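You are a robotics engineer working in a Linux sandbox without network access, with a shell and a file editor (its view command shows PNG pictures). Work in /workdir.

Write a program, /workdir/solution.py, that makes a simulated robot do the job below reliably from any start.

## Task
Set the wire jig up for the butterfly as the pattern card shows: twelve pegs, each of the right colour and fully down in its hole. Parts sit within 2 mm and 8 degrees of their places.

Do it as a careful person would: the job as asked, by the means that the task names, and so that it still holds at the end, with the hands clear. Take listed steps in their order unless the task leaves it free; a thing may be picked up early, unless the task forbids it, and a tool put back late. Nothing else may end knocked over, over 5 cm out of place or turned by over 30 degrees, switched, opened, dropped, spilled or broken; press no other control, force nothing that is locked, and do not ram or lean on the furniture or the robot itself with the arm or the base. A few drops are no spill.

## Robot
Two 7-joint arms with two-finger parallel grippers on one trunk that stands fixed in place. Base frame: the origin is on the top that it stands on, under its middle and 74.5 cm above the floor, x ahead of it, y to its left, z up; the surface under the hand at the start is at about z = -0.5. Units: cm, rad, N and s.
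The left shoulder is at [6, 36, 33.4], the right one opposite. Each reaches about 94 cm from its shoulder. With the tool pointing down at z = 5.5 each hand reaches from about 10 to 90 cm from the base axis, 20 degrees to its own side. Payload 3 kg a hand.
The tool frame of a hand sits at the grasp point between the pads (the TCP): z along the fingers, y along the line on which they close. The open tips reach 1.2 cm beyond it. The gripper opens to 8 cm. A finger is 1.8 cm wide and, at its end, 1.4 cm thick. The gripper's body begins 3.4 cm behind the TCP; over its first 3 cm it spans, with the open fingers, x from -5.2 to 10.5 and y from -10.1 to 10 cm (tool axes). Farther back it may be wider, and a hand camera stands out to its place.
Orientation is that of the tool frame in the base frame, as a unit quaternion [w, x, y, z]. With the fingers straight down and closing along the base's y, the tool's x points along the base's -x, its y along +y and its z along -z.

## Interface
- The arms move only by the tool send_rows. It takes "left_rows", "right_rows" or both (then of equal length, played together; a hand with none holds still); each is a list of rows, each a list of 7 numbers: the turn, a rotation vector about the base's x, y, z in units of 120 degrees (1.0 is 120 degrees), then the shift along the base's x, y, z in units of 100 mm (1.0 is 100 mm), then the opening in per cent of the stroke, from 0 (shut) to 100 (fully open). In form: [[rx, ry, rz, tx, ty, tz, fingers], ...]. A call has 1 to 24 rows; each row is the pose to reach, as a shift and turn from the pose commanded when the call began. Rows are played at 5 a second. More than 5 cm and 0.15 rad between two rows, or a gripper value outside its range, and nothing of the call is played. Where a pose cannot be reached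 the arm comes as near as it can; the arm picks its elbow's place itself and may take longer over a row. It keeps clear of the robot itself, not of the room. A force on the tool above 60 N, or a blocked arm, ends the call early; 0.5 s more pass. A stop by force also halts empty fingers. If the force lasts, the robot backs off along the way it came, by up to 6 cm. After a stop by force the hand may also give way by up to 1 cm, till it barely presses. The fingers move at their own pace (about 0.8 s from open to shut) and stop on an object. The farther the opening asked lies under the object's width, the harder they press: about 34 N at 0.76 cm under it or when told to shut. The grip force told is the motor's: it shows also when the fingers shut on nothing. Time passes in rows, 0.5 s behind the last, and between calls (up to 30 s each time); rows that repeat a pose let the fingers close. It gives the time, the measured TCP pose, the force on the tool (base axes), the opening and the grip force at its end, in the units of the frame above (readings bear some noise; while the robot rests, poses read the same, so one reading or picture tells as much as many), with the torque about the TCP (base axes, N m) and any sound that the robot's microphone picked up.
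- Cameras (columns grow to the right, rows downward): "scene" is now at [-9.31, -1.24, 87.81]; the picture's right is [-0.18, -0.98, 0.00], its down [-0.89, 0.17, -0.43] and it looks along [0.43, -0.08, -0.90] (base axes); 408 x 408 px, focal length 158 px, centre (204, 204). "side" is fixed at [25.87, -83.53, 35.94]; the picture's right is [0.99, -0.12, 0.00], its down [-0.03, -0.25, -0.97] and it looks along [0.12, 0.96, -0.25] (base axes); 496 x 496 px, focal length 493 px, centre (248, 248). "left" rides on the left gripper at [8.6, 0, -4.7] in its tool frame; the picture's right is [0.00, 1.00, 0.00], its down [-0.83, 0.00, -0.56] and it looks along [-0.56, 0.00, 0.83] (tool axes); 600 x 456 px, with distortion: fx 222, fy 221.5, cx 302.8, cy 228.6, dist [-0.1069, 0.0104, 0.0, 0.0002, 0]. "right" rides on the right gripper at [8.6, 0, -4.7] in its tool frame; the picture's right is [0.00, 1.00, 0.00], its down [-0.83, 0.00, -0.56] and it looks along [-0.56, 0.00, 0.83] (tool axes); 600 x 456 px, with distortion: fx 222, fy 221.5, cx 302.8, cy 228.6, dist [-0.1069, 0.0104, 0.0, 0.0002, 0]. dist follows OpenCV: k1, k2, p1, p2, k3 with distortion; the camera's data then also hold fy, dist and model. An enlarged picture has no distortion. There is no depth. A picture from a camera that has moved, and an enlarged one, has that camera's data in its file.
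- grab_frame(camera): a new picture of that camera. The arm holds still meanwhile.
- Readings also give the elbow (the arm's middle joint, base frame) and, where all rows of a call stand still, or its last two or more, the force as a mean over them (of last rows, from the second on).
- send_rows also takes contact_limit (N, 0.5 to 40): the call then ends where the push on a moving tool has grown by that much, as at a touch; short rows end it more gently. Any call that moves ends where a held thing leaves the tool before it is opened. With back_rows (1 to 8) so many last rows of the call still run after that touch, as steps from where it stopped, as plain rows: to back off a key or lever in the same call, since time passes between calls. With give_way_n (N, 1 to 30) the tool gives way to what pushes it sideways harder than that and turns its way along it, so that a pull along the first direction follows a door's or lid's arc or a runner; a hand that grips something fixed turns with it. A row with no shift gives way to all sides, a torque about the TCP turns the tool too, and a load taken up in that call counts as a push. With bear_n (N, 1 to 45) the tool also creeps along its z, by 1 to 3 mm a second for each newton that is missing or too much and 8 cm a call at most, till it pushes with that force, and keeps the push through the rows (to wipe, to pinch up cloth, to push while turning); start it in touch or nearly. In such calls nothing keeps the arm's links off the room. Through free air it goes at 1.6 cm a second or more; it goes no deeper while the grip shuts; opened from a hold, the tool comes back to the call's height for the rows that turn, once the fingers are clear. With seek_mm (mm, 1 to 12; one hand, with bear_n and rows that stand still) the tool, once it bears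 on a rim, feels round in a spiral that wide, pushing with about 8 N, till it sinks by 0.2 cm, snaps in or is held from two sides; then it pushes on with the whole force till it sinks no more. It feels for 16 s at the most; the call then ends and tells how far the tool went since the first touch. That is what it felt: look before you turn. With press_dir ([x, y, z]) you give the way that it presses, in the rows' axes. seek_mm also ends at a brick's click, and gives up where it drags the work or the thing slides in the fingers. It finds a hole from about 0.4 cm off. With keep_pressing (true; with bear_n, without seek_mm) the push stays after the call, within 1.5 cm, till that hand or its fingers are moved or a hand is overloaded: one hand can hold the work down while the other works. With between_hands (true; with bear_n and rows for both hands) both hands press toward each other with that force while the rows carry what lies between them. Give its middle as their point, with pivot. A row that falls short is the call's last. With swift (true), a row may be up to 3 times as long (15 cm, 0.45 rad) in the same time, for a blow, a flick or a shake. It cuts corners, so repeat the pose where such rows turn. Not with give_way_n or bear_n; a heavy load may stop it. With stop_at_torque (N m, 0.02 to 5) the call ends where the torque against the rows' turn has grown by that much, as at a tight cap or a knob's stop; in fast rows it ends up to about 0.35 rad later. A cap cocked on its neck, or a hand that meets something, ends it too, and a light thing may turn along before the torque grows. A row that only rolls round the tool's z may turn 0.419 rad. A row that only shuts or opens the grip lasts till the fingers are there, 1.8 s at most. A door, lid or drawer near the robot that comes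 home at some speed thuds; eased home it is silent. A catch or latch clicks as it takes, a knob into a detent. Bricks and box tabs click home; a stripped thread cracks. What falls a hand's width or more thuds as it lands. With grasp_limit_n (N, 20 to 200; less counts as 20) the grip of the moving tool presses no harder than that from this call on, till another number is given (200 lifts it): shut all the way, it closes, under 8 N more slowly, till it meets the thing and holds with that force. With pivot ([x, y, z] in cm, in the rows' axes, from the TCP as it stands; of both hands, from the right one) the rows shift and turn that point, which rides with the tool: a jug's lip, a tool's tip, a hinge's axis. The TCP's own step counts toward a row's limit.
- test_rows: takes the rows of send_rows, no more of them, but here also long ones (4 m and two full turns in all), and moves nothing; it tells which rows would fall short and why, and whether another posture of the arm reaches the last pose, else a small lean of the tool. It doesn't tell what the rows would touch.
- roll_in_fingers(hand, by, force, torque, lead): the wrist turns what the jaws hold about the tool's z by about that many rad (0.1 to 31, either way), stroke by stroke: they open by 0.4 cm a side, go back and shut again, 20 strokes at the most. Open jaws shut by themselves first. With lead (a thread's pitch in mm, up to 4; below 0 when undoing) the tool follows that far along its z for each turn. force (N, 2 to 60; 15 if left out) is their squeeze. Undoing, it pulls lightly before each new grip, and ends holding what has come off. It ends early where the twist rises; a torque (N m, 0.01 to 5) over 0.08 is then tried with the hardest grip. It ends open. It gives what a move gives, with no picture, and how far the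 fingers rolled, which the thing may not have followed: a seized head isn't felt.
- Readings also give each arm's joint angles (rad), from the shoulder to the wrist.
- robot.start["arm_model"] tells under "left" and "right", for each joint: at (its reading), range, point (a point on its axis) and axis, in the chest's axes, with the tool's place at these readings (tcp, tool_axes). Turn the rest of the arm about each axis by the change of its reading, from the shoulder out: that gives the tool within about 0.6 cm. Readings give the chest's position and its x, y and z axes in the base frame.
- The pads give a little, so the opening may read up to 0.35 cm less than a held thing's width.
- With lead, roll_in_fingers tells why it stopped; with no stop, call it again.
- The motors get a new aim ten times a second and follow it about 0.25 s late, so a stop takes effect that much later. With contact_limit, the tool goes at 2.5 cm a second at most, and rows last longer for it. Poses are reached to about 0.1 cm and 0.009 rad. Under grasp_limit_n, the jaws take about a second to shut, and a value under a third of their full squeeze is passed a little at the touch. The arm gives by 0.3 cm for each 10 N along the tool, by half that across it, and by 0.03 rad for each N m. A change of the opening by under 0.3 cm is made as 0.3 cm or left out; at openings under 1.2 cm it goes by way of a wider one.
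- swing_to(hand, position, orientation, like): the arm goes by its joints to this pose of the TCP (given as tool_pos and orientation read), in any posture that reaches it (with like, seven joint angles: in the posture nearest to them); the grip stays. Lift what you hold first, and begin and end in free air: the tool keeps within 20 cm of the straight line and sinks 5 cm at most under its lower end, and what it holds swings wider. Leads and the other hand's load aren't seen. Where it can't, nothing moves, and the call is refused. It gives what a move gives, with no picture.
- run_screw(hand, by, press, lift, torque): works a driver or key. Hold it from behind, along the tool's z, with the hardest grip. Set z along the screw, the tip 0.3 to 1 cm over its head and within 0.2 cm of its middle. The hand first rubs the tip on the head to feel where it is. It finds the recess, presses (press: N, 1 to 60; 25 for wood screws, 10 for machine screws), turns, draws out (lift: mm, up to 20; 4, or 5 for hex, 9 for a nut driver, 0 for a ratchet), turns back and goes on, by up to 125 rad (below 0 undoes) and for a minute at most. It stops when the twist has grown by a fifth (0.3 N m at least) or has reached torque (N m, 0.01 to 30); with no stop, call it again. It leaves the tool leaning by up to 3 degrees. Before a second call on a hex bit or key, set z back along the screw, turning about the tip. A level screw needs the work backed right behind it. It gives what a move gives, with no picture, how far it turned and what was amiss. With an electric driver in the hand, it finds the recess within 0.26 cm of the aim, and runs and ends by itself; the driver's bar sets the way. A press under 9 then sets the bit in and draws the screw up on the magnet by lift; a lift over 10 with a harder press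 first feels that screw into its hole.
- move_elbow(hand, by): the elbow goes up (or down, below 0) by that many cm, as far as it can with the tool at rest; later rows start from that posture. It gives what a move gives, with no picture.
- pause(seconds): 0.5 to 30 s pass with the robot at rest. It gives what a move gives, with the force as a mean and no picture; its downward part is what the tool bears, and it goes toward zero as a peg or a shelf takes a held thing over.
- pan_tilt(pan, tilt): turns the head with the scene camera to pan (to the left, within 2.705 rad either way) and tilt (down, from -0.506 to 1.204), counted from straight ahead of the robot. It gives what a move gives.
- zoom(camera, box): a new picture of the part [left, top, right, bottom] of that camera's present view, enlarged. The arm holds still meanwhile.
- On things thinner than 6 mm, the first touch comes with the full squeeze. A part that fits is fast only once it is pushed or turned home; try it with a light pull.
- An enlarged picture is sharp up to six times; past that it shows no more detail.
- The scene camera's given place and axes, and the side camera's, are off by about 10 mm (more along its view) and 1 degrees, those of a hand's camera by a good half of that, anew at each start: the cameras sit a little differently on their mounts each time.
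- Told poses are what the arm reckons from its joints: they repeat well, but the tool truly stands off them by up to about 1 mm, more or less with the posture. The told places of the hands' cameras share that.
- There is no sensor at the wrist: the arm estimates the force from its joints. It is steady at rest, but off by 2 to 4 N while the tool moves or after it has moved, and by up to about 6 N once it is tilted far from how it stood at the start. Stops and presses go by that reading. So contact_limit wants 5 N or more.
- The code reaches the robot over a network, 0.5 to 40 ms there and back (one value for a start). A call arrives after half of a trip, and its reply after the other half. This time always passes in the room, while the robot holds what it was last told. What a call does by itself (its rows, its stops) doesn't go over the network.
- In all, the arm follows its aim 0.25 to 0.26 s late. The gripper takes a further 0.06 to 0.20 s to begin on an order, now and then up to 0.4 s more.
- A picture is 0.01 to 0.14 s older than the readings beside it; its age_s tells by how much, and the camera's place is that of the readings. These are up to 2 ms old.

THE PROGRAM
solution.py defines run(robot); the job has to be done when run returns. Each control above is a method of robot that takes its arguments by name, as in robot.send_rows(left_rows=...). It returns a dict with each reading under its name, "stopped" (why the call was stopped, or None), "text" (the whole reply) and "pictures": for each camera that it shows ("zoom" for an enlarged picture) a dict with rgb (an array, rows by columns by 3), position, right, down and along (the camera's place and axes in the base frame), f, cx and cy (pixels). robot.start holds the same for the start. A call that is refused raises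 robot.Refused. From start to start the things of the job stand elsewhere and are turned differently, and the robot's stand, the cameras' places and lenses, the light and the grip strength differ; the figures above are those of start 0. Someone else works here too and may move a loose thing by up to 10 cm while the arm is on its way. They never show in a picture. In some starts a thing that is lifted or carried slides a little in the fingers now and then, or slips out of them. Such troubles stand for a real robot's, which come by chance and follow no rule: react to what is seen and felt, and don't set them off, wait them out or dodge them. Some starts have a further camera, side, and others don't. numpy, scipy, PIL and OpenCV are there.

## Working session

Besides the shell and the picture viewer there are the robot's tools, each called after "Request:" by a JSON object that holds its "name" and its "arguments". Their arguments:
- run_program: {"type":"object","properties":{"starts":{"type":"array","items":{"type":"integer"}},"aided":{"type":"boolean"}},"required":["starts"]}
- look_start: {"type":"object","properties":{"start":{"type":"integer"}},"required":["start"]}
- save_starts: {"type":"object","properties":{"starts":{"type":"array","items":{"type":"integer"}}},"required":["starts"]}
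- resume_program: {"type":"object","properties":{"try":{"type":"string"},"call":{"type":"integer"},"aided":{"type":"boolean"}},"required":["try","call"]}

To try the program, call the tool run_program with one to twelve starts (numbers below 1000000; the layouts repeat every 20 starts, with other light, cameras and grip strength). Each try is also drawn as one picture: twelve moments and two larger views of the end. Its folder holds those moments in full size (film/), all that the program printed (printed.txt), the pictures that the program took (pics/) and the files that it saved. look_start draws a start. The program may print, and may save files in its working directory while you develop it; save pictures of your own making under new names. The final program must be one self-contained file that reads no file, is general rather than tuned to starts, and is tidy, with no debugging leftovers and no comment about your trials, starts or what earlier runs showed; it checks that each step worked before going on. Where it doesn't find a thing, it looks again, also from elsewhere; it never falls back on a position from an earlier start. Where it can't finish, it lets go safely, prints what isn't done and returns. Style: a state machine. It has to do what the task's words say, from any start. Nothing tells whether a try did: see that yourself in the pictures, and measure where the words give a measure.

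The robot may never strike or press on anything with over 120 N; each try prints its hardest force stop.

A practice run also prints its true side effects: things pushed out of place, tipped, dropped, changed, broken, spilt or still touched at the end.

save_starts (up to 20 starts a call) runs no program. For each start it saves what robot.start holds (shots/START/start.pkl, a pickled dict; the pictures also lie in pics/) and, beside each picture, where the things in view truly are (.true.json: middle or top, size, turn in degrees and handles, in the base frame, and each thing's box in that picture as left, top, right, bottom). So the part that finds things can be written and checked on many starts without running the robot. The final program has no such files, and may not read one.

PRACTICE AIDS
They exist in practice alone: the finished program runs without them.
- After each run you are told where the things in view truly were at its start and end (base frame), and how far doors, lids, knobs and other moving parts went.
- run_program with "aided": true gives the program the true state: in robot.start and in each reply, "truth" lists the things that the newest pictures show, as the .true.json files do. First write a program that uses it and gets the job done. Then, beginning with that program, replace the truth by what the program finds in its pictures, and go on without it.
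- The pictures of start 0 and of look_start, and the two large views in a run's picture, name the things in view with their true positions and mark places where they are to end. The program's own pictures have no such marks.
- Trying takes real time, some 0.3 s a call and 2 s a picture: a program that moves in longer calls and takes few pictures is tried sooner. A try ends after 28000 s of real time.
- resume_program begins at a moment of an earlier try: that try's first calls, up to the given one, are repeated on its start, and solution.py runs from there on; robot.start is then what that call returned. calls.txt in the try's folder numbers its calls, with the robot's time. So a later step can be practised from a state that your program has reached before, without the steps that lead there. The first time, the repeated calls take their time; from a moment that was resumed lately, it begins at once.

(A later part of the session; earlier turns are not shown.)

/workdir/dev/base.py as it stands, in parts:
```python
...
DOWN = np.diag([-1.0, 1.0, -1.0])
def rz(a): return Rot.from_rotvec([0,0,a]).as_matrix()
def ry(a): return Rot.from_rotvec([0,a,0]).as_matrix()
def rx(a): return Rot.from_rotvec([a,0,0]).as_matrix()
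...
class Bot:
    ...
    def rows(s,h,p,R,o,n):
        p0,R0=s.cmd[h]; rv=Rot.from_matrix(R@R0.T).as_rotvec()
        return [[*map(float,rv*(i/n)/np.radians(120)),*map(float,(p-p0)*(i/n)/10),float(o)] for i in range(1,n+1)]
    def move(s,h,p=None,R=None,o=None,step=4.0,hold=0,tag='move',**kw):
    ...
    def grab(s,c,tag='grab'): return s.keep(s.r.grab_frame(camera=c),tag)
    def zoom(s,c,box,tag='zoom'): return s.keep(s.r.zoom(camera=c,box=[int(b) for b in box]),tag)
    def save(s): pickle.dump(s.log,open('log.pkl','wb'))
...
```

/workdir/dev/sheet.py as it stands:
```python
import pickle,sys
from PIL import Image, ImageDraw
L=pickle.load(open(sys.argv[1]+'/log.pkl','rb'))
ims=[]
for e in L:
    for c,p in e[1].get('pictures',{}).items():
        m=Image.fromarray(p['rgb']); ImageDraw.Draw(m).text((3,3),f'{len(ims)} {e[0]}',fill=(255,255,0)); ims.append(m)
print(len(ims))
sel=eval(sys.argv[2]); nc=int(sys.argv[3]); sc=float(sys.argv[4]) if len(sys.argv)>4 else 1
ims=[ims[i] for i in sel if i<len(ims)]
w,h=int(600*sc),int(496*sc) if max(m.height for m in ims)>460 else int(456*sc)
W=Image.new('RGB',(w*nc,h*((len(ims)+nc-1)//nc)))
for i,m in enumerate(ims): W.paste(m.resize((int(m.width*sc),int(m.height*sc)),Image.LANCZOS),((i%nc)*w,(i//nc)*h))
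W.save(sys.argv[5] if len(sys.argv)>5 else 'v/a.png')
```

View /workdir/v/a.png

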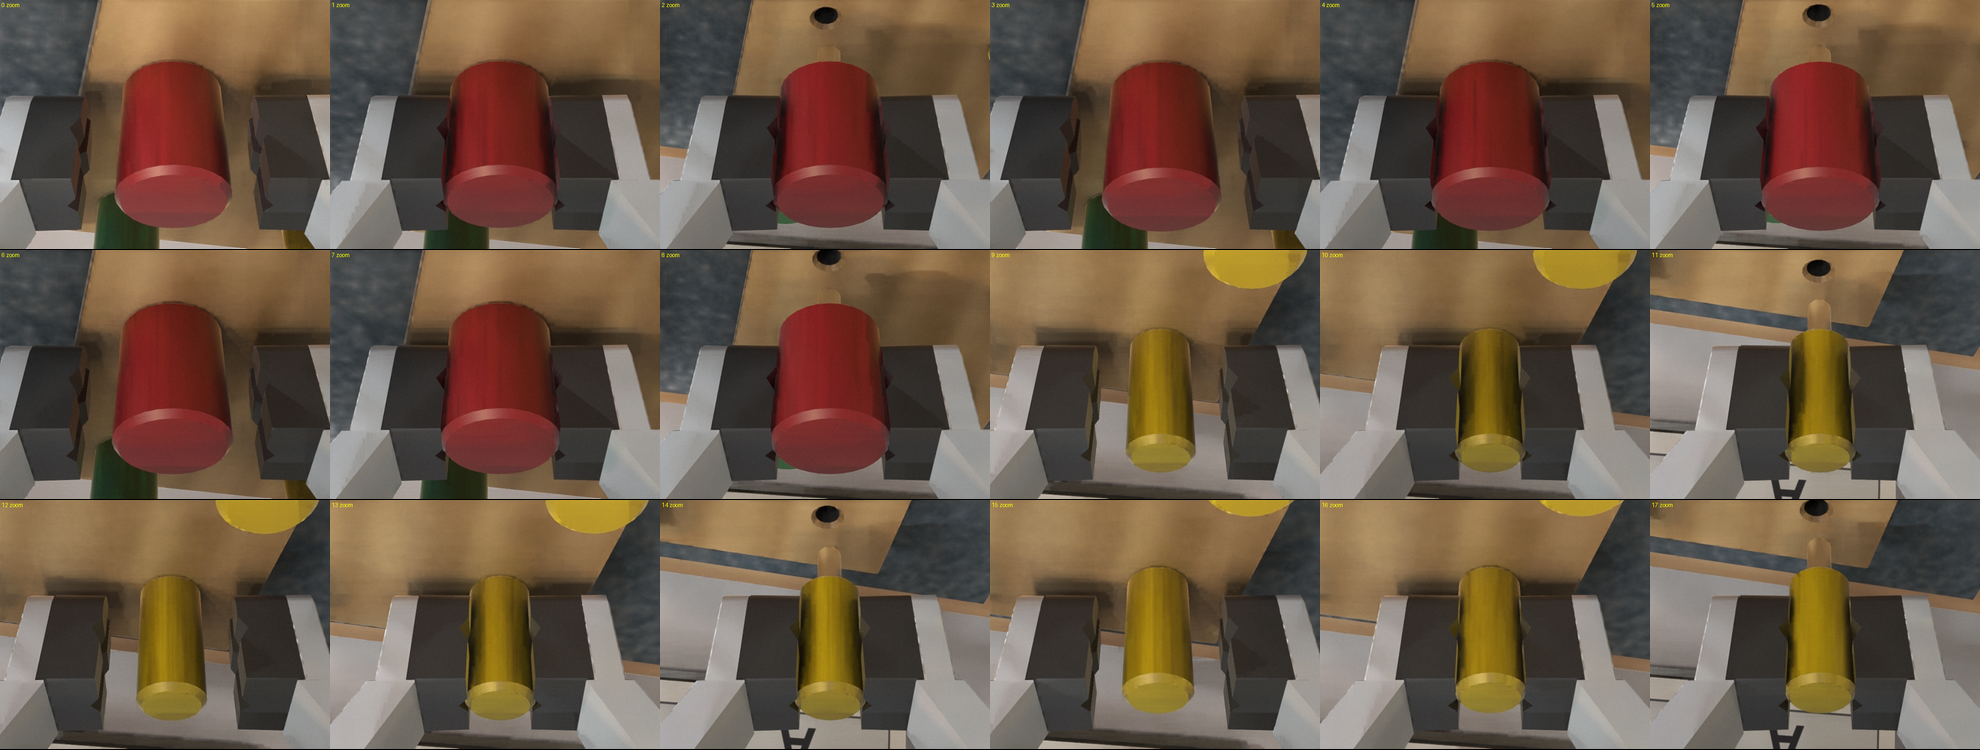

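View /workdir/v/b.png

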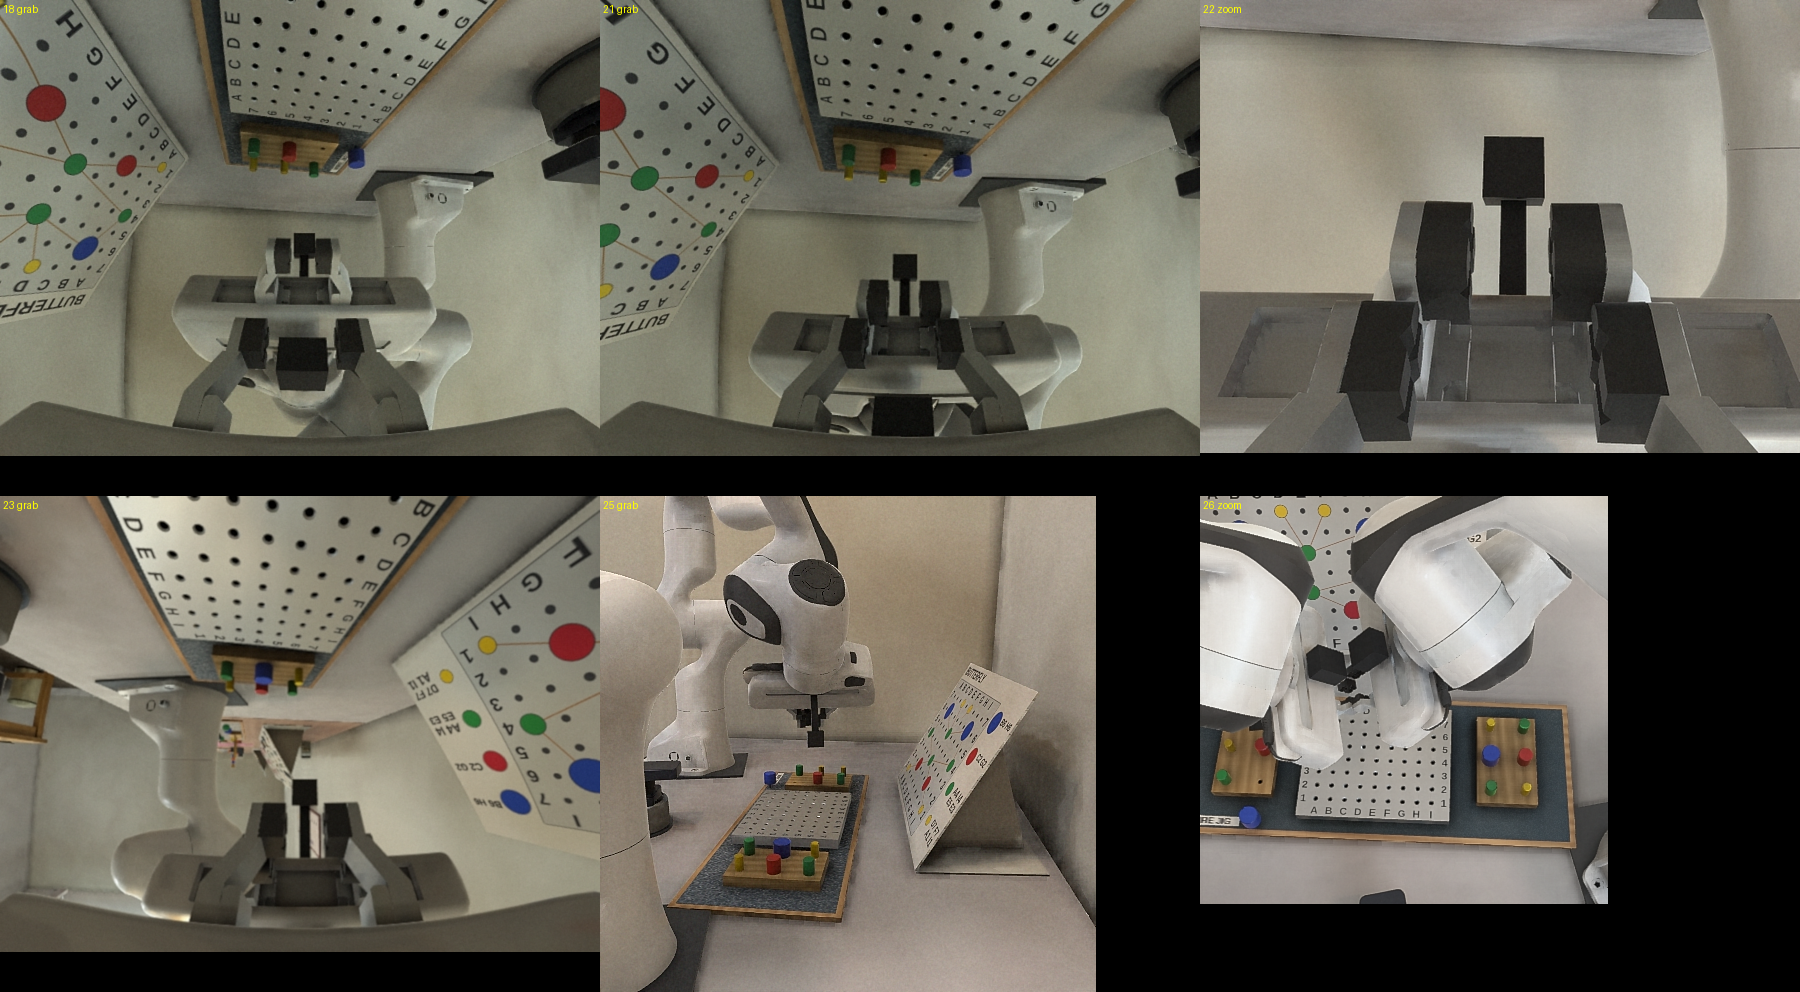

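```bash
cd /workdir; cat > dev/e3.py <<'E'
def run(robot):
    b=Bot(robot)
    T=robot.start['truth']
    jig=np.array([t for t in T if t['name']=='wire jig'][0]['centre'])
    for h,y in(('left',38),('right',-38)):
        p,R=b.cmd[h]
        r=b.move(h,[p[0],p[1],36],DOWN)
        b.move(h,[36,y,34],DOWN)
    for h,sg in(('left',1),('right',-1)):
        b.move(h,[30,0,32],DOWN); b.grab(h,'over '+h)
        b.move(h,[jig[0],jig[1],32],ry(-0.45)@DOWN); b.grab(h,'card '+h)
        for dx,dy,z,yaw,tx,ty in [(0,0,20,0,0,0),(0,0,14,0,0,0),(0,0,14,1.0,0,0),(0,0,14,0.5,0,0),(0,0,14,-0.5,0,0),(0,0,14,-1.0,0,0),(0,0,14,0,0.35,0),(0,0,14,0,-0.35,0),(2,0,14,0,0,0.35),(0,0,14,0,0,-0.2),
                                  (0,6,10,0,0,0),(0,-6,10,0,0,0),(3,0,10,0,0,0),(3.05,0,10,0,0,0),(3.1,0,10,0,0,0),(3.1,0.05,10,0,0,0),(3.1,0.05,10,0,0,0),(3.1,0.05,7,0,0,0),(3.1,0.05,5,0,0,0)]:
            b.move(h,[jig[0]+dx,jig[1]+dy,z],rx(tx)@ry(ty)@rz(yaw)@DOWN,hold=1); b.grab(h,'cal '+h)
        b.move(h,o=30)
        b.move(h,[jig[0]+3.1,jig[1]+0.05,1.5],step=0.25,contact_limit=6,tag='touch')
        b.move(h,[jig[0],jig[1],16],o=100)
        b.move(h,[jig[0],jig[1]+sg*19,16]); b.grab(h,'survey '+h); b.zoom(h,[130,30,470,290],'surveyz '+h)
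        b.move(h,[36,38*sg,34],DOWN)
    for x,z in((30,20),(34,24),(38,30),(45,38)):
        for up in(1,-1):
            RL=rx(-np.pi/2)@rz(-up*np.pi/2)@DOWN
            print(x,z,up,robot.test_rows(left_rows=b.rows('left',np.array([x,1,z]),RL,40,12))['text'])
    b.save()
E
cat dev/base.py dev/e3.py > solution.py
```

```text
(no output)
```

Request:
{"name": "run_program", "arguments": {"starts": [8,9], "aided": true}}

```text
start 8: the program ran to its end; ended at 86 s after 110 calls; force stops 0; side effects: none; picture: runs/005_start8/film.png
truly, at the start (base frame, cm): wire jig middle [27.1, -1.2, 1.2], turned -103.0 degrees; blue jig peg middle [24.4, -17.1, 2.4], turned -103.0 degrees; red jig peg middle [31.6, 14.3, 2.4], turned -103.0 degrees; red jig peg middle [23.4, -21.8, 2.4], turned -103.0 degrees; green jig peg middle [36.3, 13.2, 2.4], turned -103.0 degrees; green jig peg middle [28.0, -22.8, 2.4], turned -103.0 degrees; green jig peg middle [29.8, 22.5, 1.9], turned -109.0 degrees; green jig peg middle [19.8, -16.0, 2.4], turned -103.0 degrees; yellow jig peg middle [37.4, 17.9, 2.4], turned -103.0 degrees; yellow jig peg middle [18.3, -24.9, 0.9], turned -12.0 degrees; yellow jig peg middle [32.7, 19.0, 2.4], turned -103.0 degrees; yellow jig peg middle [29.1, -18.1, 2.4], turned -103.0 degrees; pattern card middle [53.2, 4.2, 12.7], turned -108.0 degrees; peg block middle [23.9, -19.4, 1.1], turned -103.0 degrees; peg block middle [32.2, 16.6, 1.1], turned -103.0 degrees; wire jig board middle [27.1, -1.2, -0.1], turned -103.0 degrees
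truly, at the end (base frame, cm): wire jig middle [27.1, -1.2, 1.2], turned -103.0 degrees; blue jig peg middle [18.3, 15.3, 1.1], turned 140.0 degrees; blue jig peg middle [24.4, -17.1, 2.4], turned -103.0 degrees; red jig peg middle [31.6, 14.3, 2.4], turned -103.0 degrees; red jig peg middle [23.4, -21.8, 2.4], turned -103.0 degrees; green jig peg middle [36.3, 13.2, 2.4], turned -103.0 degrees; green jig peg middle [28.0, -22.8, 2.4], turned -103.0 degrees; green jig peg middle [29.8, 22.5, 1.9], turned -109.0 degrees; green jig peg middle [19.8, -16.0, 2.4], turned -103.0 degrees; yellow jig peg middle [37.4, 17.9, 2.4], turned -103.0 degrees; yellow jig peg middle [18.3, -24.9, 0.9], turned -12.0 degrees; yellow jig peg middle [32.7, 19.0, 2.4], turned -103.0 degrees; yellow jig peg middle [29.1, -18.1, 2.4], turned -103.0 degrees; peg block middle [23.9, -19.4, 1.1], turned -103.0 degrees; wire jig board middle [27.1, -1.2, -0.1], turned -103.0 degrees; pattern card middle [53.2, 4.2, 12.7], turned -108.0 degrees
.2  -1.15  5.  ] err [-0.02  0.02 -0.05] [-0.004  0.002 -0.002] F [0.2, -1.4, 2.6] w 7.99 0.0 stop None [] 0.4s
move right t 79.5 cmd [30.2  -1.15  5.  ] err [-0.02  0.02 -0.05] [-0.004  0.002 -0.002] F [0.5, -1.5, 2.5] w 2.41 0.1 stop None [] 0.6s
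touch right t 81.8 cmd [30.2  -1.15  1.5 ] err [0.03 0.01 1.76] [-0.002  0.002 -0.002] F [-0.4, -1.7, 2.7] w 2.41 0.1 stop stopped in row 9 (right hand): the force on the tool changed by as much as was asked; the commanded pose now lies on the row's line, as far along as the tool got [] 1.7s
time: 81.8
left_tool_pos: [35.97, 38.03, 34.03]
left_orientation: [0.001, -0.002, 1.0, 0.001]
left_ft_force: [-1.0, -0.1, -0.4]
left_wrist_torque: [0.11, -0.12, 0.02]
left_width: 7.99
left_grip_force: 0.1
left_joint angles: [-0.583, -0.911, 0.45, 2.749, 0.367, 1.271, -0.405]
left_elbow: [-9.1, 21.8, 58.61]
right_tool_pos: [30.23, -1.14, 3.26]
right_orientation: [-0.001, 0.001, 1.0, -0.001]
right_ft_force: [-0.4, -1.7, 2.7]
right_wrist_torque: [0.1, -0.1, -0.13]
right_width: 2.41
right_grip_force: 0.1
right_joint angles: [-1.395, -0.469, 2.525, 2.538, 0.904, 0.34, 0.309]
right_elbow: [7.12, -15.21, 58.5]
right joints allow a turn about the tool's z of: [1.92, -4.189]
chest position: [0.02, -0.01, 33.39]
chest axes: [[1.0, 0.0, 0.0], [0.0, 1.0, 0.0], [0.0, 0.0, 1.0]]
head pan, tilt: [-0.145, 1.175]
stopped in row 9 (right hand): the force on the tool changed by as much as was asked; the commanded pose now lies on the row's line, as far along as the tool got
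move right t 83.4 cmd [27.1 -1.2 16. ] err [-0.05  0.02 -0.02] [ 0.002 -0.002 -0.   ] F [-0.2, -1.5, 0.4] w 7.99 0.1 stop None [] 1.3s
move right t 85.0 cmd [ 27.1 -20.2  16. ] err [-0.03  2.03  0.03] [ 0.006 -0.002 -0.   ] F [0.5, 0.5, 0.8] w 7.99 0.1 stop None [] 0.8s
move right t 85.8 cmd [ 36. -38.  34.] err [ -8.76  19.51 -17.6 ] [ 0.     0.    -0.002] F [0.2, 0.8, -0.1] w 7.99 0.0 stop None [] 0.4s
30 20 1 left hand would fall short: row 5, 6, 7, 8, 9, 10, 11, 12 (row 5: joint 4 at its end (1 is at the shoulder); short by 3.5 cm and 0.192 rad; another posture of the arm reaches the last pose)
30 20 -1 every row is in reach
34 24 1 left hand would fall short: row 5, 6, 7, 8, 9, 10, 11, 12 (row 5: joint 4 at its end (1 is at the shoulder); short by 0.6 cm and 0.035 rad; another posture of the arm reaches the last pose)
34 24 -1 every row is in reach
38 30 1 every row is in reach
38 30 -1 every row is in reach
45 38 1 every row is in reach
45 38 -1 every row is in reach

start 9: the program ran to its end; ended at 86 s after 110 calls; force stops 0; side effects: none; picture: runs/005_start9/film.png
truly, at the start (base frame, cm): wire jig middle [33.9, -6.5, 1.2], turned -92.0 degrees; blue jig peg middle [28.3, 6.1, 1.5], turned -6.0 degrees; blue jig peg middle [32.7, -22.1, 2.5], turned -91.0 degrees; red jig peg middle [33.1, 10.1, 2.5], turned -91.0 degrees; red jig peg middle [32.7, -26.9, 2.5], turned -91.0 degrees; green jig peg middle [37.9, 10.0, 2.5], turned -91.0 degrees; green jig peg middle [37.5, -27.0, 2.5], turned -91.0 degrees; green jig peg middle [28.4, 14.9, 2.5], turned -91.0 degrees; green jig peg middle [27.9, -22.1, 2.5], turned -91.0 degrees; yellow jig peg middle [38.0, 14.8, 2.5], turned -91.0 degrees; yellow jig peg middle [27.9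, -26.9, 2.5], turned -91.0 degrees; yellow jig peg middle [33.2, 14.9, 2.5], turned -91.0 degrees; yellow jig peg middle [37.5, -22.2, 2.5], turned -91.0 degrees; pattern card middle [57.6, 4.3, 12.8], turned -86.0 degrees; peg block middle [33.1, 12.5, 1.1], turned -91.0 degrees; peg block middle [32.7, -24.5, 1.1], turned -91.0 degrees
truly, at the end (base frame, cm): wire jig middle [33.9, -6.5, 1.2], turned -92.0 degrees; blue jig peg middle [28.3, 6.1, 1.5], turned -6.0 degrees; blue jig peg middle [32.7, -22.1, 2.5], turned -91.0 degrees; red jig peg middle [33.1, 10.1, 2.5], turned -91.0 degrees; red jig peg middle [32.7, -26.9, 2.5], turned -91.0 degrees; green jig peg middle [37.9, 10.0, 2.5], turned -91.0 degrees; green jig peg middle [37.5, -27.0, 2.5], turned -91.0 degrees; green jig peg middle [28.4, 14.9, 2.5], turned -91.0 degrees; green jig peg middle [27.9, -22.1, 2.5], turned -91.0 degrees; yellow jig peg middle [38.0, 14.8, 2.5], turned -91.0 degrees; yellow jig peg middle [27.9, -26.9, 2.5], turned -91.0 degrees; yellow jig peg middle [33.2, 14.9, 2.5], turned -91.0 degrees; yellow jig peg middle [37.5, -22.2, 2.5], turned -91.0 degrees; peg block middle [32.7, -24.5, 1.1], turned -91.0 degrees; peg block middle [33.1, 12.5, 1.1], turned -91.0 degrees
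 right t 77.3 cmd [37.   -6.45  5.  ] err [0.01 0.02 0.02] [0.    0.004 0.004] F [0.7, -1.2, 1.0] w 8.0 0.0 stop None [] 0.4s
move right t 78.6 cmd [37.   -6.45  5.  ] err [0.   0.01 0.01] [0.    0.004 0.002] F [0.9, -1.4, 0.9] w 2.45 0.2 stop None [] 0.6s
touch right t 80.8 cmd [37.   -6.45  1.5 ] err [ 0.06 -0.01  1.85] [0.    0.004 0.002] F [-1.5, 0.5, 3.3] w 2.45 0.0 stop stopped in row 8 (right hand): the force on the tool changed by as much as was asked; the commanded pose now lies on the row's line, as far along as the tool got [] 1.9s
time: 80.8
left_tool_pos: [35.97, 38.0, 33.98]
left_orientation: [-0.001, 0.0, 1.0, 0.001]
left_ft_force: [-0.3, -1.1, -1.2]
left_wrist_torque: [0.01, 0.0, 0.11]
left_width: 7.99
left_grip_force: 0.0
left_joint angles: [0.059, -0.826, -0.112, 2.763, -0.089, 1.204, 0.016]
left_elbow: [-11.61, 37.99, 60.9]
right_tool_pos: [37.06, -6.46, 3.35]
right_orientation: [-0.002, -0.001, 1.0, 0.0]
right_ft_force: [-1.5, 0.5, 3.3]
right_wrist_torque: [-0.15, -0.02, -0.11]
right_width: 2.45
right_grip_force: 0.0
right_joint angles: [0.101, 0.433, 0.511, 2.543, -0.77, 0.298, 1.318]
right_elbow: [25.3, -30.0, 59.11]
right joints allow a turn about the tool's z of: [2.094, -5.236]
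chest position: [-0.02, -0.01, 33.4]
chest axes: [[1.0, 0.0, 0.0], [0.0, 1.0, 0.0], [0.0, 0.0, 1.0]]
head pan, tilt: [-0.112, 1.025]
stopped in row 8 (right hand): the force on the tool changed by as much as was asked; the commanded pose now lies on the row's line, as far along as the tool got
move right t 82.2 cmd [33.9 -6.5 16. ] err [-0.07 -0.03  0.02] [-0.002 -0.006  0.   ] F [-0.1, 1.4, 2.7] w 8.0 0.0 stop None [] 1.3s
move right t 83.7 cmd [ 33.9 -25.5  16. ] err [-0.04 -0.03  0.07] [ 0.004 -0.006  0.002] F [-1.7, 0.0, 2.7] w 8.0 0.1 stop None [] 0.7s
move right t 85.5 cmd [ 36. -38.  34.] err [-0.07 -0.07  0.05] [ 0.    -0.004  0.004] F [-0.7, -0.4, 3.0] w 8.0 0.0 stop None [] 0.8s
30 20 1 left hand would fall short: row 5, 6, 7, 8, 9, 10, 11, 12 (row 5: joint 4 at its end (1 is at the shoulder); short by 3.5 cm and 0.192 rad; another posture of the arm reaches the last pose)
30 20 -1 every row is in reach
34 24 1 left hand would fall short: row 5, 6, 7, 8, 9, 10, 11, 12 (row 5: joint 4 at its end (1 is at the shoulder); short by 0.5 cm and 0.035 rad; another posture of the arm reaches the last pose)
34 24 -1 every row is in reach
38 30 1 every row is in reach
38 30 -1 every row is in reach
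45 38 1 every row is in reach
45 38 -1 every row is in reach
```

Request:
{"name": "save_starts", "arguments": {"starts": [20,21,22,23,24,25,26,27,28,29,30,31,32,33,34,35,36,37,38,39]}}

```text
shots/20: start.pkl, pics/000_scene.true.json, pics/000_right.true.json, pics/000_left.true.json, pics/000_side.true.json
shots/21: start.pkl, pics/000_scene.true.json, pics/000_right.true.json, pics/000_left.true.json, pics/000_side.true.json
shots/22: start.pkl, pics/000_scene.true.json, pics/000_right.true.json, pics/000_left.true.json, pics/000_side.true.json
shots/23: start.pkl, pics/000_scene.true.json, pics/000_right.true.json, pics/000_left.true.json, pics/000_side.true.json
shots/24: start.pkl, pics/000_scene.true.json, pics/000_right.true.json, pics/000_left.true.json, pics/000_side.true.json
shots/25: start.pkl, pics/000_scene.true.json, pics/000_right.true.json, pics/000_left.true.json, pics/000_side.true.json
shots/26: start.pkl, pics/000_scene.true.json, pics/000_right.true.json, pics/000_left.true.json, pics/000_side.true.json
shots/27: start.pkl, pics/000_scene.true.json, pics/000_right.true.json, pics/000_left.true.json, pics/000_side.true.json
shots/28: start.pkl, pics/000_scene.true.json, pics/000_right.true.json, pics/000_left.true.json, pics/000_side.true.json
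shots/29: start.pkl, pics/000_scene.true.json, pics/000_right.true.json, pics/000_left.true.json, pics/000_side.true.json
shots/30: start.pkl, pics/000_scene.true.json, pics/000_right.true.json, pics/000_left.true.json, pics/000_side.true.json
shots/31: start.pkl, pics/000_scene.true.json, pics/000_right.true.json, pics/000_left.true.json, pics/000_side.true.json
shots/32: start.pkl, pics/000_scene.true.json, pics/000_right.true.json, pics/000_left.true.json, pics/000_side.true.json
shots/33: start.pkl, pics/000_scene.true.json, pics/000_right.true.json, pics/000_left.true.json, pics/000_side.true.json
shots/34: start.pkl, pics/000_scene.true.json, pics/000_right.true.json, pics/000_left.true.json, pics/000_side.true.json
shots/35: start.pkl, pics/000_scene.true.json, pics/000_right.true.json, pics/000_left.true.json, pics/000_side.true.json
shots/36: start.pkl, pics/000_scene.true.json, pics/000_right.true.json, pics/000_left.true.json, pics/000_side.true.json
shots/37: start.pkl, pics/000_scene.true.json, pics/000_right.true.json, pics/000_left.true.json, pics/000_side.true.json
shots/38: start.pkl, pics/000_scene.true.json, pics/000_right.true.json, pics/000_left.true.json, pics/000_side.true.json
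shots/39: start.pkl, pics/000_scene.true.json, pics/000_right.true.json, pics/000_left.true.json, pics/000_side.true.json
```

```bash
cd /workdir; cat > dev/loose.py <<'E'
import json,glob,pickle
for k in range(20):
  for s in (k,k+20):
    seen={}
    for f in glob.glob(f'shots/{s}/pics/*.true.json'):
        for x in json.load(open(f))['things']: seen[(x['name'],tuple(x['centre']))]=x
    t=list(seen.values())
    j=[x for x in t if x['name']=='wire jig'][0]
    P=[x for x in t if 'jig peg' in x['name']]
    zm=sorted(x['centre'][2] for x in P)[6]
    print(s,len(P),j['centre'],j['yaw'],' '.join(f"{x['name'][0]}{x['centre']}{'T%d y%d'%(x['tilt'],x['yaw']) if x['tilt'] else ''}" for x in P if abs(x['centre'][2]-zm)>.25), set(x['name'] for x in t if 'peg' not in x['name'])-{'wire jig','pattern card','wire jig board'})
E
python3 dev/loose.py; grep "^move\|^touch" runs/005_start8/printed.txt | cut -c1-150 | awk 'NR>30'; python3 dev/sheet.py runs/005_start8 "[0,1,3,21,22,45]" 3 1
```

```text
0 12 [27.4, -2.2, 1.2] -103.0 b[22.2, 16.0, 1.9] set()
20 12 [27.4, -2.2, 1.2] -103.0 b[22.2, 16.0, 1.9] set()
1 12 [32.9, -0.6, 1.7] -91.0 b[25.5, 13.5, 2.4] g[30.3, 23.2, 2.4] y[29.3, -24.6, 2.4] set()
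21 12 [32.9, -0.6, 1.7] -91.0 b[25.5, 13.5, 2.4] g[30.3, 23.2, 2.4] y[29.3, -24.6, 2.4] set()
2 12 [31.4, -2.5, 1.6] -79.0 b[20.8, 9.6, 2.3] set()
22 12 [31.4, -2.5, 1.6] -79.0 b[20.8, 9.6, 2.3] set()
3 12 [29.4, 2.4, 1.2] -173.0 b[20.6, 17.1, 1.6]T90 y103 set()
23 12 [29.4, 2.4, 1.2] -173.0 b[20.0, 17.0, 1.6]T90 y101 set()
4 12 [30.6, 0.9, 1.3] -91.0 b[23.8, 15.5, 2.1] set()
24 12 [30.6, 0.9, 1.3] -91.0 b[23.8, 15.5, 2.1] set()
5 12 [25.4, 7.7, 1.6] -87.0 b[16.8, 22.5, 2.0]T90 y93 set()
25 12 [25.4, 7.7, 1.6] -87.0 b[16.5, 22.5, 2.0]T90 y93 set()
6 12 [26.2, -0.7, 1.5] -87.0 b[17.6, 13.7, 2.3] set()
26 12 [26.2, -0.7, 1.5] -87.0 b[17.6, 13.7, 2.3] set()
7 12 [26.8, 1.8, 0.7] -175.0 b[16.9, 16.1, 1.5] y[35.5, 21.6, 1.5] set()
27 12 [26.8, 1.8, 0.7] -175.0 b[16.9, 16.1, 1.5] y[35.5, 21.6, 1.5] set()
8 11 [27.1, -1.2, 1.2] -103.0 g[29.8, 22.5, 1.9] y[18.3, -24.9, 0.9]T90 y-12 set()
28 12 [27.1, -1.2, 1.2] -103.0 b[18.3, 15.3, 1.1] g[29.8, 22.5, 1.9] y[18.3, -24.7, 0.9]T90 y-14 set()
9 12 [33.9, -6.5, 1.2] -92.0 b[28.3, 6.1, 1.5]T90 y-6 set()
29 12 [33.9, -6.5, 1.2] -92.0 b[28.2, 6.1, 1.5]T90 y-4 set()
10 12 [27.6, 1.4, 0.9] -76.0 b[14.1, 17.3, 1.7] set()
30 12 [27.6, 1.4, 0.9] -76.0 b[14.1, 17.3, 1.7] set()
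11 12 [29.3, 4.5, 1.3] -83.0 b[18.3, 17.7, 2.0] g[24.1, 28.4, 2.0] set()
31 12 [29.3, 4.5, 1.3] -83.0 b[18.3, 17.7, 2.0] g[24.1, 28.4, 2.0] set()
12 12 [26.8, 0.9, 0.9] -76.0 b[13.2, 14.6, 1.7] g[17.8, 22.9, 1.7] set()
32 12 [26.8, 0.9, 0.9] -76.0 b[13.2, 14.6, 1.7] g[17.8, 22.9, 1.7] set()
13 11 [27.6, 1.8, 1.0] -23.0 b[18.7, 21.3, 1.7] set()
33 12 [27.6, 1.8, 1.0] -23.0 b[18.7, 21.3, 1.7] set()
14 12 [26.1, 3.1, 0.9] -172.0 b[18.7, 20.1, 1.7] r[29.3, 15.3, 1.0]T90 y175 set()
34 12 [26.1, 3.1, 0.9] -172.0 b[18.7, 20.1, 1.7] r[29.3, 15.0, 1.0]T90 y175 set()
15 12 [29.3, 0.5, 0.8] -79.0 b[16.4, 14.8, 1.5] set()
35 12 [29.3, 0.5, 0.8] -79.0 b[16.5, 14.8, 1.5] set()
16 12 [29.7, -2.7, 1.1] -97.0 g[29.7, 22.7, 0.9]T90 y-8 set()
36 12 [29.7, -2.7, 1.1] -97.0 g[29.8, 22.9, 0.9]T90 y-8 set()
17 12 [28.4, -1.9, 0.8] -5.0 b[22.0, 16.3, 1.6] set()
37 12 [28.4, -1.9, 0.8] -5.0 b[22.0, 16.3, 1.6] set()
18 12 [27.9, 2.4, 1.4] -102.0 b[23.2, 21.3, 2.2] set()
38 12 [27.9, 2.4, 1.4] -102.0 b[23.2, 21.3, 2.2] set()
19 12 [27.5, 11.4, 1.7] 83.0 y[37.1, 30.2, 2.4] set()
39 12 [27.5, 11.4, 1.7] 83.0 y[37.1, 30.2, 2.4] set()
move right t 48.6 cmd [30.  0. 32.] err [-0.08 -0.01  0.  ] [-0.006  0.002 -0.002] F [0.5, -2.0, 0.4] w 7.99 0.0 stop None [] 1.2s
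move right t 50.1 cmd [27.1 -1.2 32. ] err [ 0.    0.03 -0.01] [ 0.005  0.004 -0.003] F [0.2, -0.8, 0.9] w 7.99 0.1 stop None [] 0.7s
move right t 51.6 cmd [27.1 -1.2 20. ] err [-0.03  0.06 -0.02] [0.    0.004 0.   ] F [0.4, -1.2, 1.0] w 7.99 0.1 stop None [] 0.7s
move right t 52.8 cmd [27.1 -1.2 14. ] err [-0.01  0.07 -0.03] [0.    0.002 0.   ] F [-0.3, -1.3, 3.0] w 7.99 0.2 stop None [] 0.5s
move right t 55.2 cmd [27.1 -1.2 14. ] err [ 0.03  0.08 -0.08] [-0.     0.004 -0.001] F [0.0, 0.1, 1.1] w 7.99 0.0 stop None [] 1.0s
move right t 56.8 cmd [27.1 -1.2 14. ] err [0.02 0.08 0.01] [-0.     0.002 -0.001] F [1.3, -1.7, 0.6] w 7.99 0.1 stop None [] 0.7s
move right t 59.1 cmd [27.1 -1.2 14. ] err [0.01 0.05 0.  ] [-0.    -0.002  0.001] F [0.9, -0.4, 1.4] w 7.99 0.0 stop None [] 1.1s
move right t 60.7 cmd [27.1 -1.2 14. ] err [ 0.    0.04 -0.01] [-0.002 -0.004 -0.002] F [1.0, -1.5, 1.1] w 7.99 0.1 stop None [] 0.7s
move right t 63.1 cmd [27.1 -1.2 14. ] err [-0.05  0.11  0.02] [ 0.002 -0.002 -0.   ] F [1.1, -0.7, 1.7] w 7.99 0.1 stop None [] 1.0s
move right t 64.9 cmd [27.1 -1.2 14. ] err [0.01 0.07 0.02] [-0.002  0.004 -0.001] F [-1.7, -1.3, 1.7] w 7.99 0.0 stop None [] 0.8s
move right t 66.5 cmd [29.1 -1.2 14. ] err [-0.03  0.05 -0.02] [ 0.002 -0.     0.002] F [1.4, -0.9, 0.4] w 7.99 0.0 stop None [] 0.7s
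move right t 68.1 cmd [27.1 -1.2 14. ] err [ 0.    0.06 -0.01] [-0.004 -0.     0.004] F [2.9, -1.1, 1.0] w 7.99 0.0 stop None [] 0.7s
move right t 69.8 cmd [27.1  4.8 10. ] err [-0.01 -0.02 -0.02] [-0.004  0.004 -0.002] F [0.8, -1.2, 1.4] w 7.99 0.2 stop None [] 0.8s
move right t 71.1 cmd [27.1 -7.2 10. ] err [-0.03  0.03 -0.02] [-0.002  0.002  0.   ] F [0.1, -0.8, 1.6] w 7.99 0.0 stop None [] 0.6s
move right t 72.3 cmd [30.1 -1.2 10. ] err [-0.05  0.03 -0.02] [-0.004  0.004 -0.002] F [-0.2, -1.7, 1.7] w 7.99 0.1 stop None [] 0.6s
move right t 73.3 cmd [30.15 -1.2  10.  ] err [0.01 0.   0.  ] [-0.004  0.002 -0.002] F [-0.4, -1.5, 1.6] w 7.99 0.0 stop None [] 0.4s
move right t 74.3 cmd [30.2 -1.2 10. ] err [-0.04  0.    0.  ] [-0.004  0.002 -0.002] F [-0.5, -1.5, 1.5] w 7.99 0.1 stop None [] 0.4s
move right t 75.2 cmd [30.2  -1.15 10.  ] err [-0.05  0.05 -0.03] [-0.004  0.002 -0.002] F [-0.4, -2.0, 1.4] w 7.99 0.0 stop None [] 0.4s
move right t 76.2 cmd [30.2  -1.15 10.  ] err [-0.05  0.05 -0.03] [-0.004  0.002 -0.002] F [-0.2, -1.7, 1.4] w 7.99 0.2 stop None [] 0.4s
move right t 77.2 cmd [30.2  -1.15  7.  ] err [-0.02  0.02  0.  ] [-0.004  0.002 -0.002] F [0.2, -1.2, 1.7] w 7.99 0.1 stop None [] 0.4s
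move right t 78.2 cmd [30.2  -1.15  5.  ] err [-0.02  0.02 -0.05] [-0.004  0.002 -0.002] F [0.2, -1.4, 2.6] w 7.99 0.0 stop None [] 0.4s
move right t 79.5 cmd [30.2  -1.15  5.  ] err [-0.02  0.02 -0.05] [-0.004  0.002 -0.002] F [0.5, -1.5, 2.5] w 2.41 0.1 stop None [] 0.6s
touch right t 81.8 cmd [30.2  -1.15  1.5 ] err [0.03 0.01 1.76] [-0.002  0.002 -0.002] F [-0.4, -1.7, 2.7] w 2.41 0.1 stop stopped in row 9 (right han
move right t 83.4 cmd [27.1 -1.2 16. ] err [-0.05  0.02 -0.02] [ 0.002 -0.002 -0.   ] F [-0.2, -1.5, 0.4] w 7.99 0.1 stop None [] 1.3s
move right t 85.0 cmd [ 27.1 -20.2  16. ] err [-0.03  2.03  0.03] [ 0.006 -0.002 -0.   ] F [0.5, 0.5, 0.8] w 7.99 0.1 stop None [] 0.8s
move right t 85.8 cmd [ 36. -38.  34.] err [ -8.76  19.51 -17.6 ] [ 0.     0.    -0.002] F [0.2, 0.8, -0.1] w 7.99 0.0 stop None [] 0.4s
46
```

View /workdir/v/a.png

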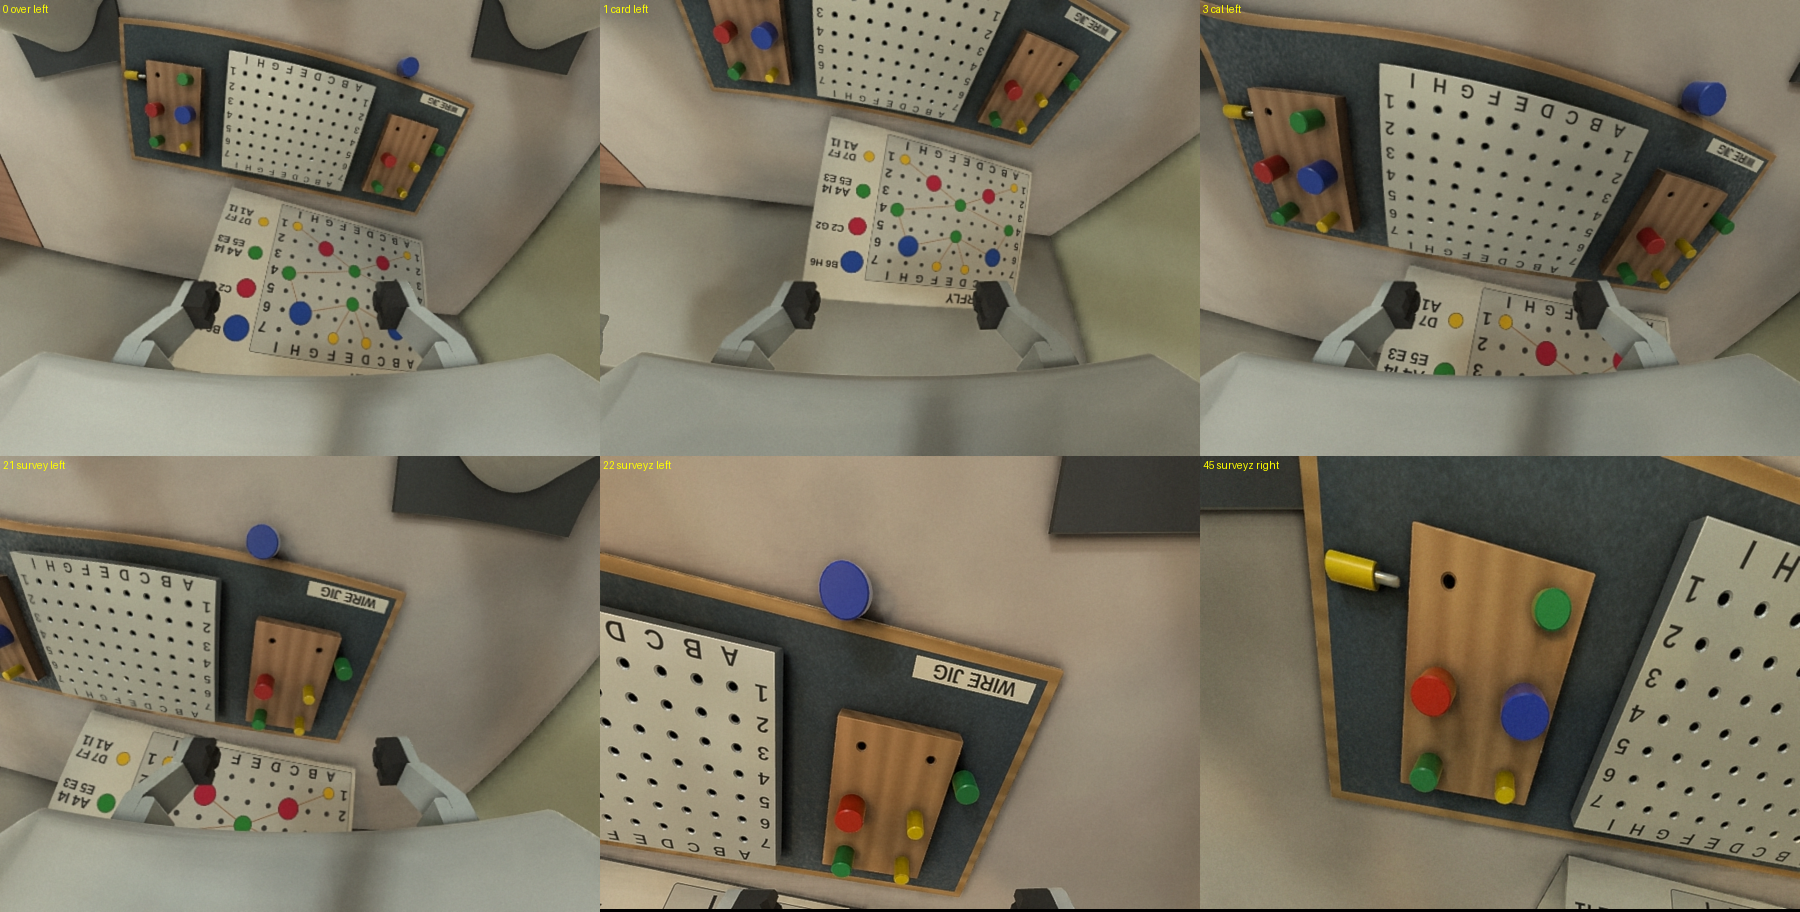

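```bash
cd /workdir; python3 - <<'E'
import pickle,numpy as np
np.set_printoptions(suppress=True,precision=2,linewidth=200)
L=pickle.load(open('runs/005_start8/log.pkl','rb'))
prev={}
for tag,rep,cmd in L:
    if 'left_tool_pos' in rep:
        for h in('left','right'):
            q=np.array(rep[h+'_joint angles'])
            if h not in prev or abs(q-prev[h]).max()>0.1:
                print(h,np.array(rep[h+'_tool_pos']).round(0),q,np.array(rep[h+'_elbow']).round(0))
            prev[h]=q
for tag,rep,cmd in L[-4:]:
    if 'left_tool_pos' in rep: print(rep['text'].split('head pan')[1], [k for k in rep if not k.startswith(('left_','right_'))])
E
```

```text
left [55. 24. 36.] [ 0.15 -0.14  0.1   2.16  0.02  1.12  0.24] [10. 35. 66.]
right [ 47. -24.  30.] [-0.01 -0.35  0.28  2.51  0.12  0.98  0.19] [  3. -34.  66.]
left [36. 38. 34.] [ 0.02 -0.83 -0.08  2.77 -0.06  1.2  -0.01] [-12.  37.  61.]
right [ 47. -24.  36.] [-0.01 -0.42  0.26  2.41  0.12  1.14  0.18] [  0. -34.  66.]
right [ 36. -38.  34.] [-0.09 -0.82  0.02  2.77  0.02  1.2  -0.09] [-12. -34.  61.]
left [30. -0. 32.] [ 0.33 -0.41  0.62  2.45  0.27  1.05  0.77] [-2. 34. 65.]
left [27. -1. 32.] [ 0.31 -0.65  0.85  2.63  0.11  0.75  1.03] [-10.  35.  62.]
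left [27. -1. 20.] [ 0.28 -0.2   0.8   2.61  0.23  0.68  0.89] [ 4. 30. 66.]
left [27. -1. 14.] [ 0.21  0.02  0.84  2.64 -0.04  0.48  1.08] [11. 29. 65.]
left [27. -1. 14.] [ 0.25  0.03  0.8   2.64 -0.04  0.49  2.08] [11. 29. 65.]
left [27. -1. 14.] [ 0.24  0.03  0.81  2.64 -0.04  0.49  1.58] [11. 29. 65.]
left [27. -1. 14.] [ 0.23  0.03  0.82  2.63 -0.05  0.49  0.59] [11. 29. 65.]
left [27. -1. 14.] [ 0.21  0.03  0.83  2.64 -0.05  0.49  0.09] [11. 29. 65.]
left [27. -1. 14.] [ 0.38  0.19  0.72  2.4  -0.34  0.96  1.36] [15. 26. 63.]
left [27. -1. 14.] [0.34 0.01 0.82 2.73 0.98 0.15 0.2 ] [10. 28. 65.]
left [29. -1. 14.] [0.26 0.16 0.67 2.45 0.25 0.8  0.74] [16. 28. 64.]
left [27. -1. 14.] [ 0.4   0.01  0.65  2.68 -0.47  0.41  1.49] [10. 29. 65.]
left [27.  5. 10.] [ 0.33  0.04  0.62  2.8  -0.08  0.31  1.03] [12. 29. 65.]
left [27. -7. 10.] [ 0.48  0.3   0.59  2.45 -0.38  0.47  1.39] [18. 25. 62.]
left [30. -1. 10.] [ 0.35  0.21  0.6   2.58 -0.31  0.41  1.22] [17. 27. 63.]
left [30. -1.  7.] [ 0.41  0.31  0.5   2.56 -0.45  0.35  1.32] [19. 26. 61.]
left [27. -1. 16.] [ 0.32 -0.05  0.74  2.63  0.06  0.55  1.01] [ 8. 29. 65.]
left [27. 18. 16.] [-0.   -0.72  0.98  3.03  0.88  0.79  0.13] [-11.  29.  60.]
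left [36. 38. 34.] [-0.58 -0.91  0.45  2.75  0.37  1.27 -0.41] [-9. 22. 59.]
right [30. -0. 32.] [ 0.17 -0.46  0.76  2.44  0.35  1.07  0.7 ] [ -3. -32.  64.]
right [27. -1. 32.] [ 0.24 -0.79  0.91  2.69  0.3   0.78  0.86] [-14. -34.  59.]
right [27. -1. 20.] [ 0.15 -0.3   0.91  2.67  0.38  0.7   0.75] [  0. -30.  65.]
right [27. -1. 14.] [ 0.   -0.06  1.04  2.7   0.12  0.47  0.94] [  8. -29.  65.]
right [27. -1. 14.] [ 0.09 -0.05  0.95  2.7   0.09  0.47 -0.04] [  9. -29.  65.]
right [27. -1. 14.] [ 0.07 -0.05  0.97  2.7   0.1   0.47  0.45] [  8. -29.  65.]
right [27. -1. 14.] [-0.06 -0.07  1.11  2.7   0.13  0.47  1.43] [  8. -29.  65.]
right [27. -1. 14.] [-0.11 -0.08  1.16  2.7   0.15  0.47  1.92] [  8. -29.  65.]
right [27. -1. 14.] [ 0.34 -0.05  0.81  2.77  1.13  0.19  0.06] [  8. -29.  65.]
right [27. -1. 14.] [ 0.08  0.17  0.99  2.47 -0.38  0.93  1.36] [ 15. -28.  64.]
right [29. -1. 14.] [-0.21  0.17  1.09  2.52  0.18  0.77  0.75] [ 16. -31.  64.]
right [27. -1. 14.] [-0.23 -0.18  1.34  2.77 -0.02  0.33  1.13] [  4. -27.  65.]
right [27.  5. 10.] [-1.21 -0.29  2.37  2.51  0.47  0.46  0.76] [  6. -20.  62.]
right [27. -7. 10.] [-1.04  0.02  1.96  2.86 -0.07  0.3   0.99] [ 11. -30.  65.]
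right [30. -1. 10.] [-1.23 -0.22  2.27  2.63  0.43  0.41  0.66] [  8. -23.  63.]
right [30. -1.  7.] [-1.34 -0.33  2.43  2.6   0.64  0.36  0.51] [  8. -19.  61.]
right [30. -1.  5.] [-1.41 -0.39  2.52  2.57  0.75  0.33  0.42] [  8. -17.  60.]
right [30. -1.  3.] [-1.4  -0.47  2.52  2.54  0.9   0.34  0.31] [  7. -15.  58.]
right [27. -1. 16.] [-0.98  0.22  1.94  2.69 -0.39  0.57  1.31] [ 15. -35.  65.]
right [ 27. -18.  16.] [-1.69  0.78  2.1   3.03 -0.95  0.84  1.33] [ 11. -56.  59.]
, tilt: [-0.145, 1.175] ['stopped', 'text', 'time', 'right hand out of reach, approached as far as the arm can', "right joints allow a turn about the tool's z of", 'chest position', 'chest axes', 'head pan, tilt', 'truth', 'pictures']
, tilt: [-0.145, 1.175] ['stopped', 'text', 'time', 'right hand out of reach, approached as far as the arm can', "right joints allow a turn about the tool's z of", 'chest position', 'chest axes', 'head pan, tilt', 'truth', 'pictures']
```

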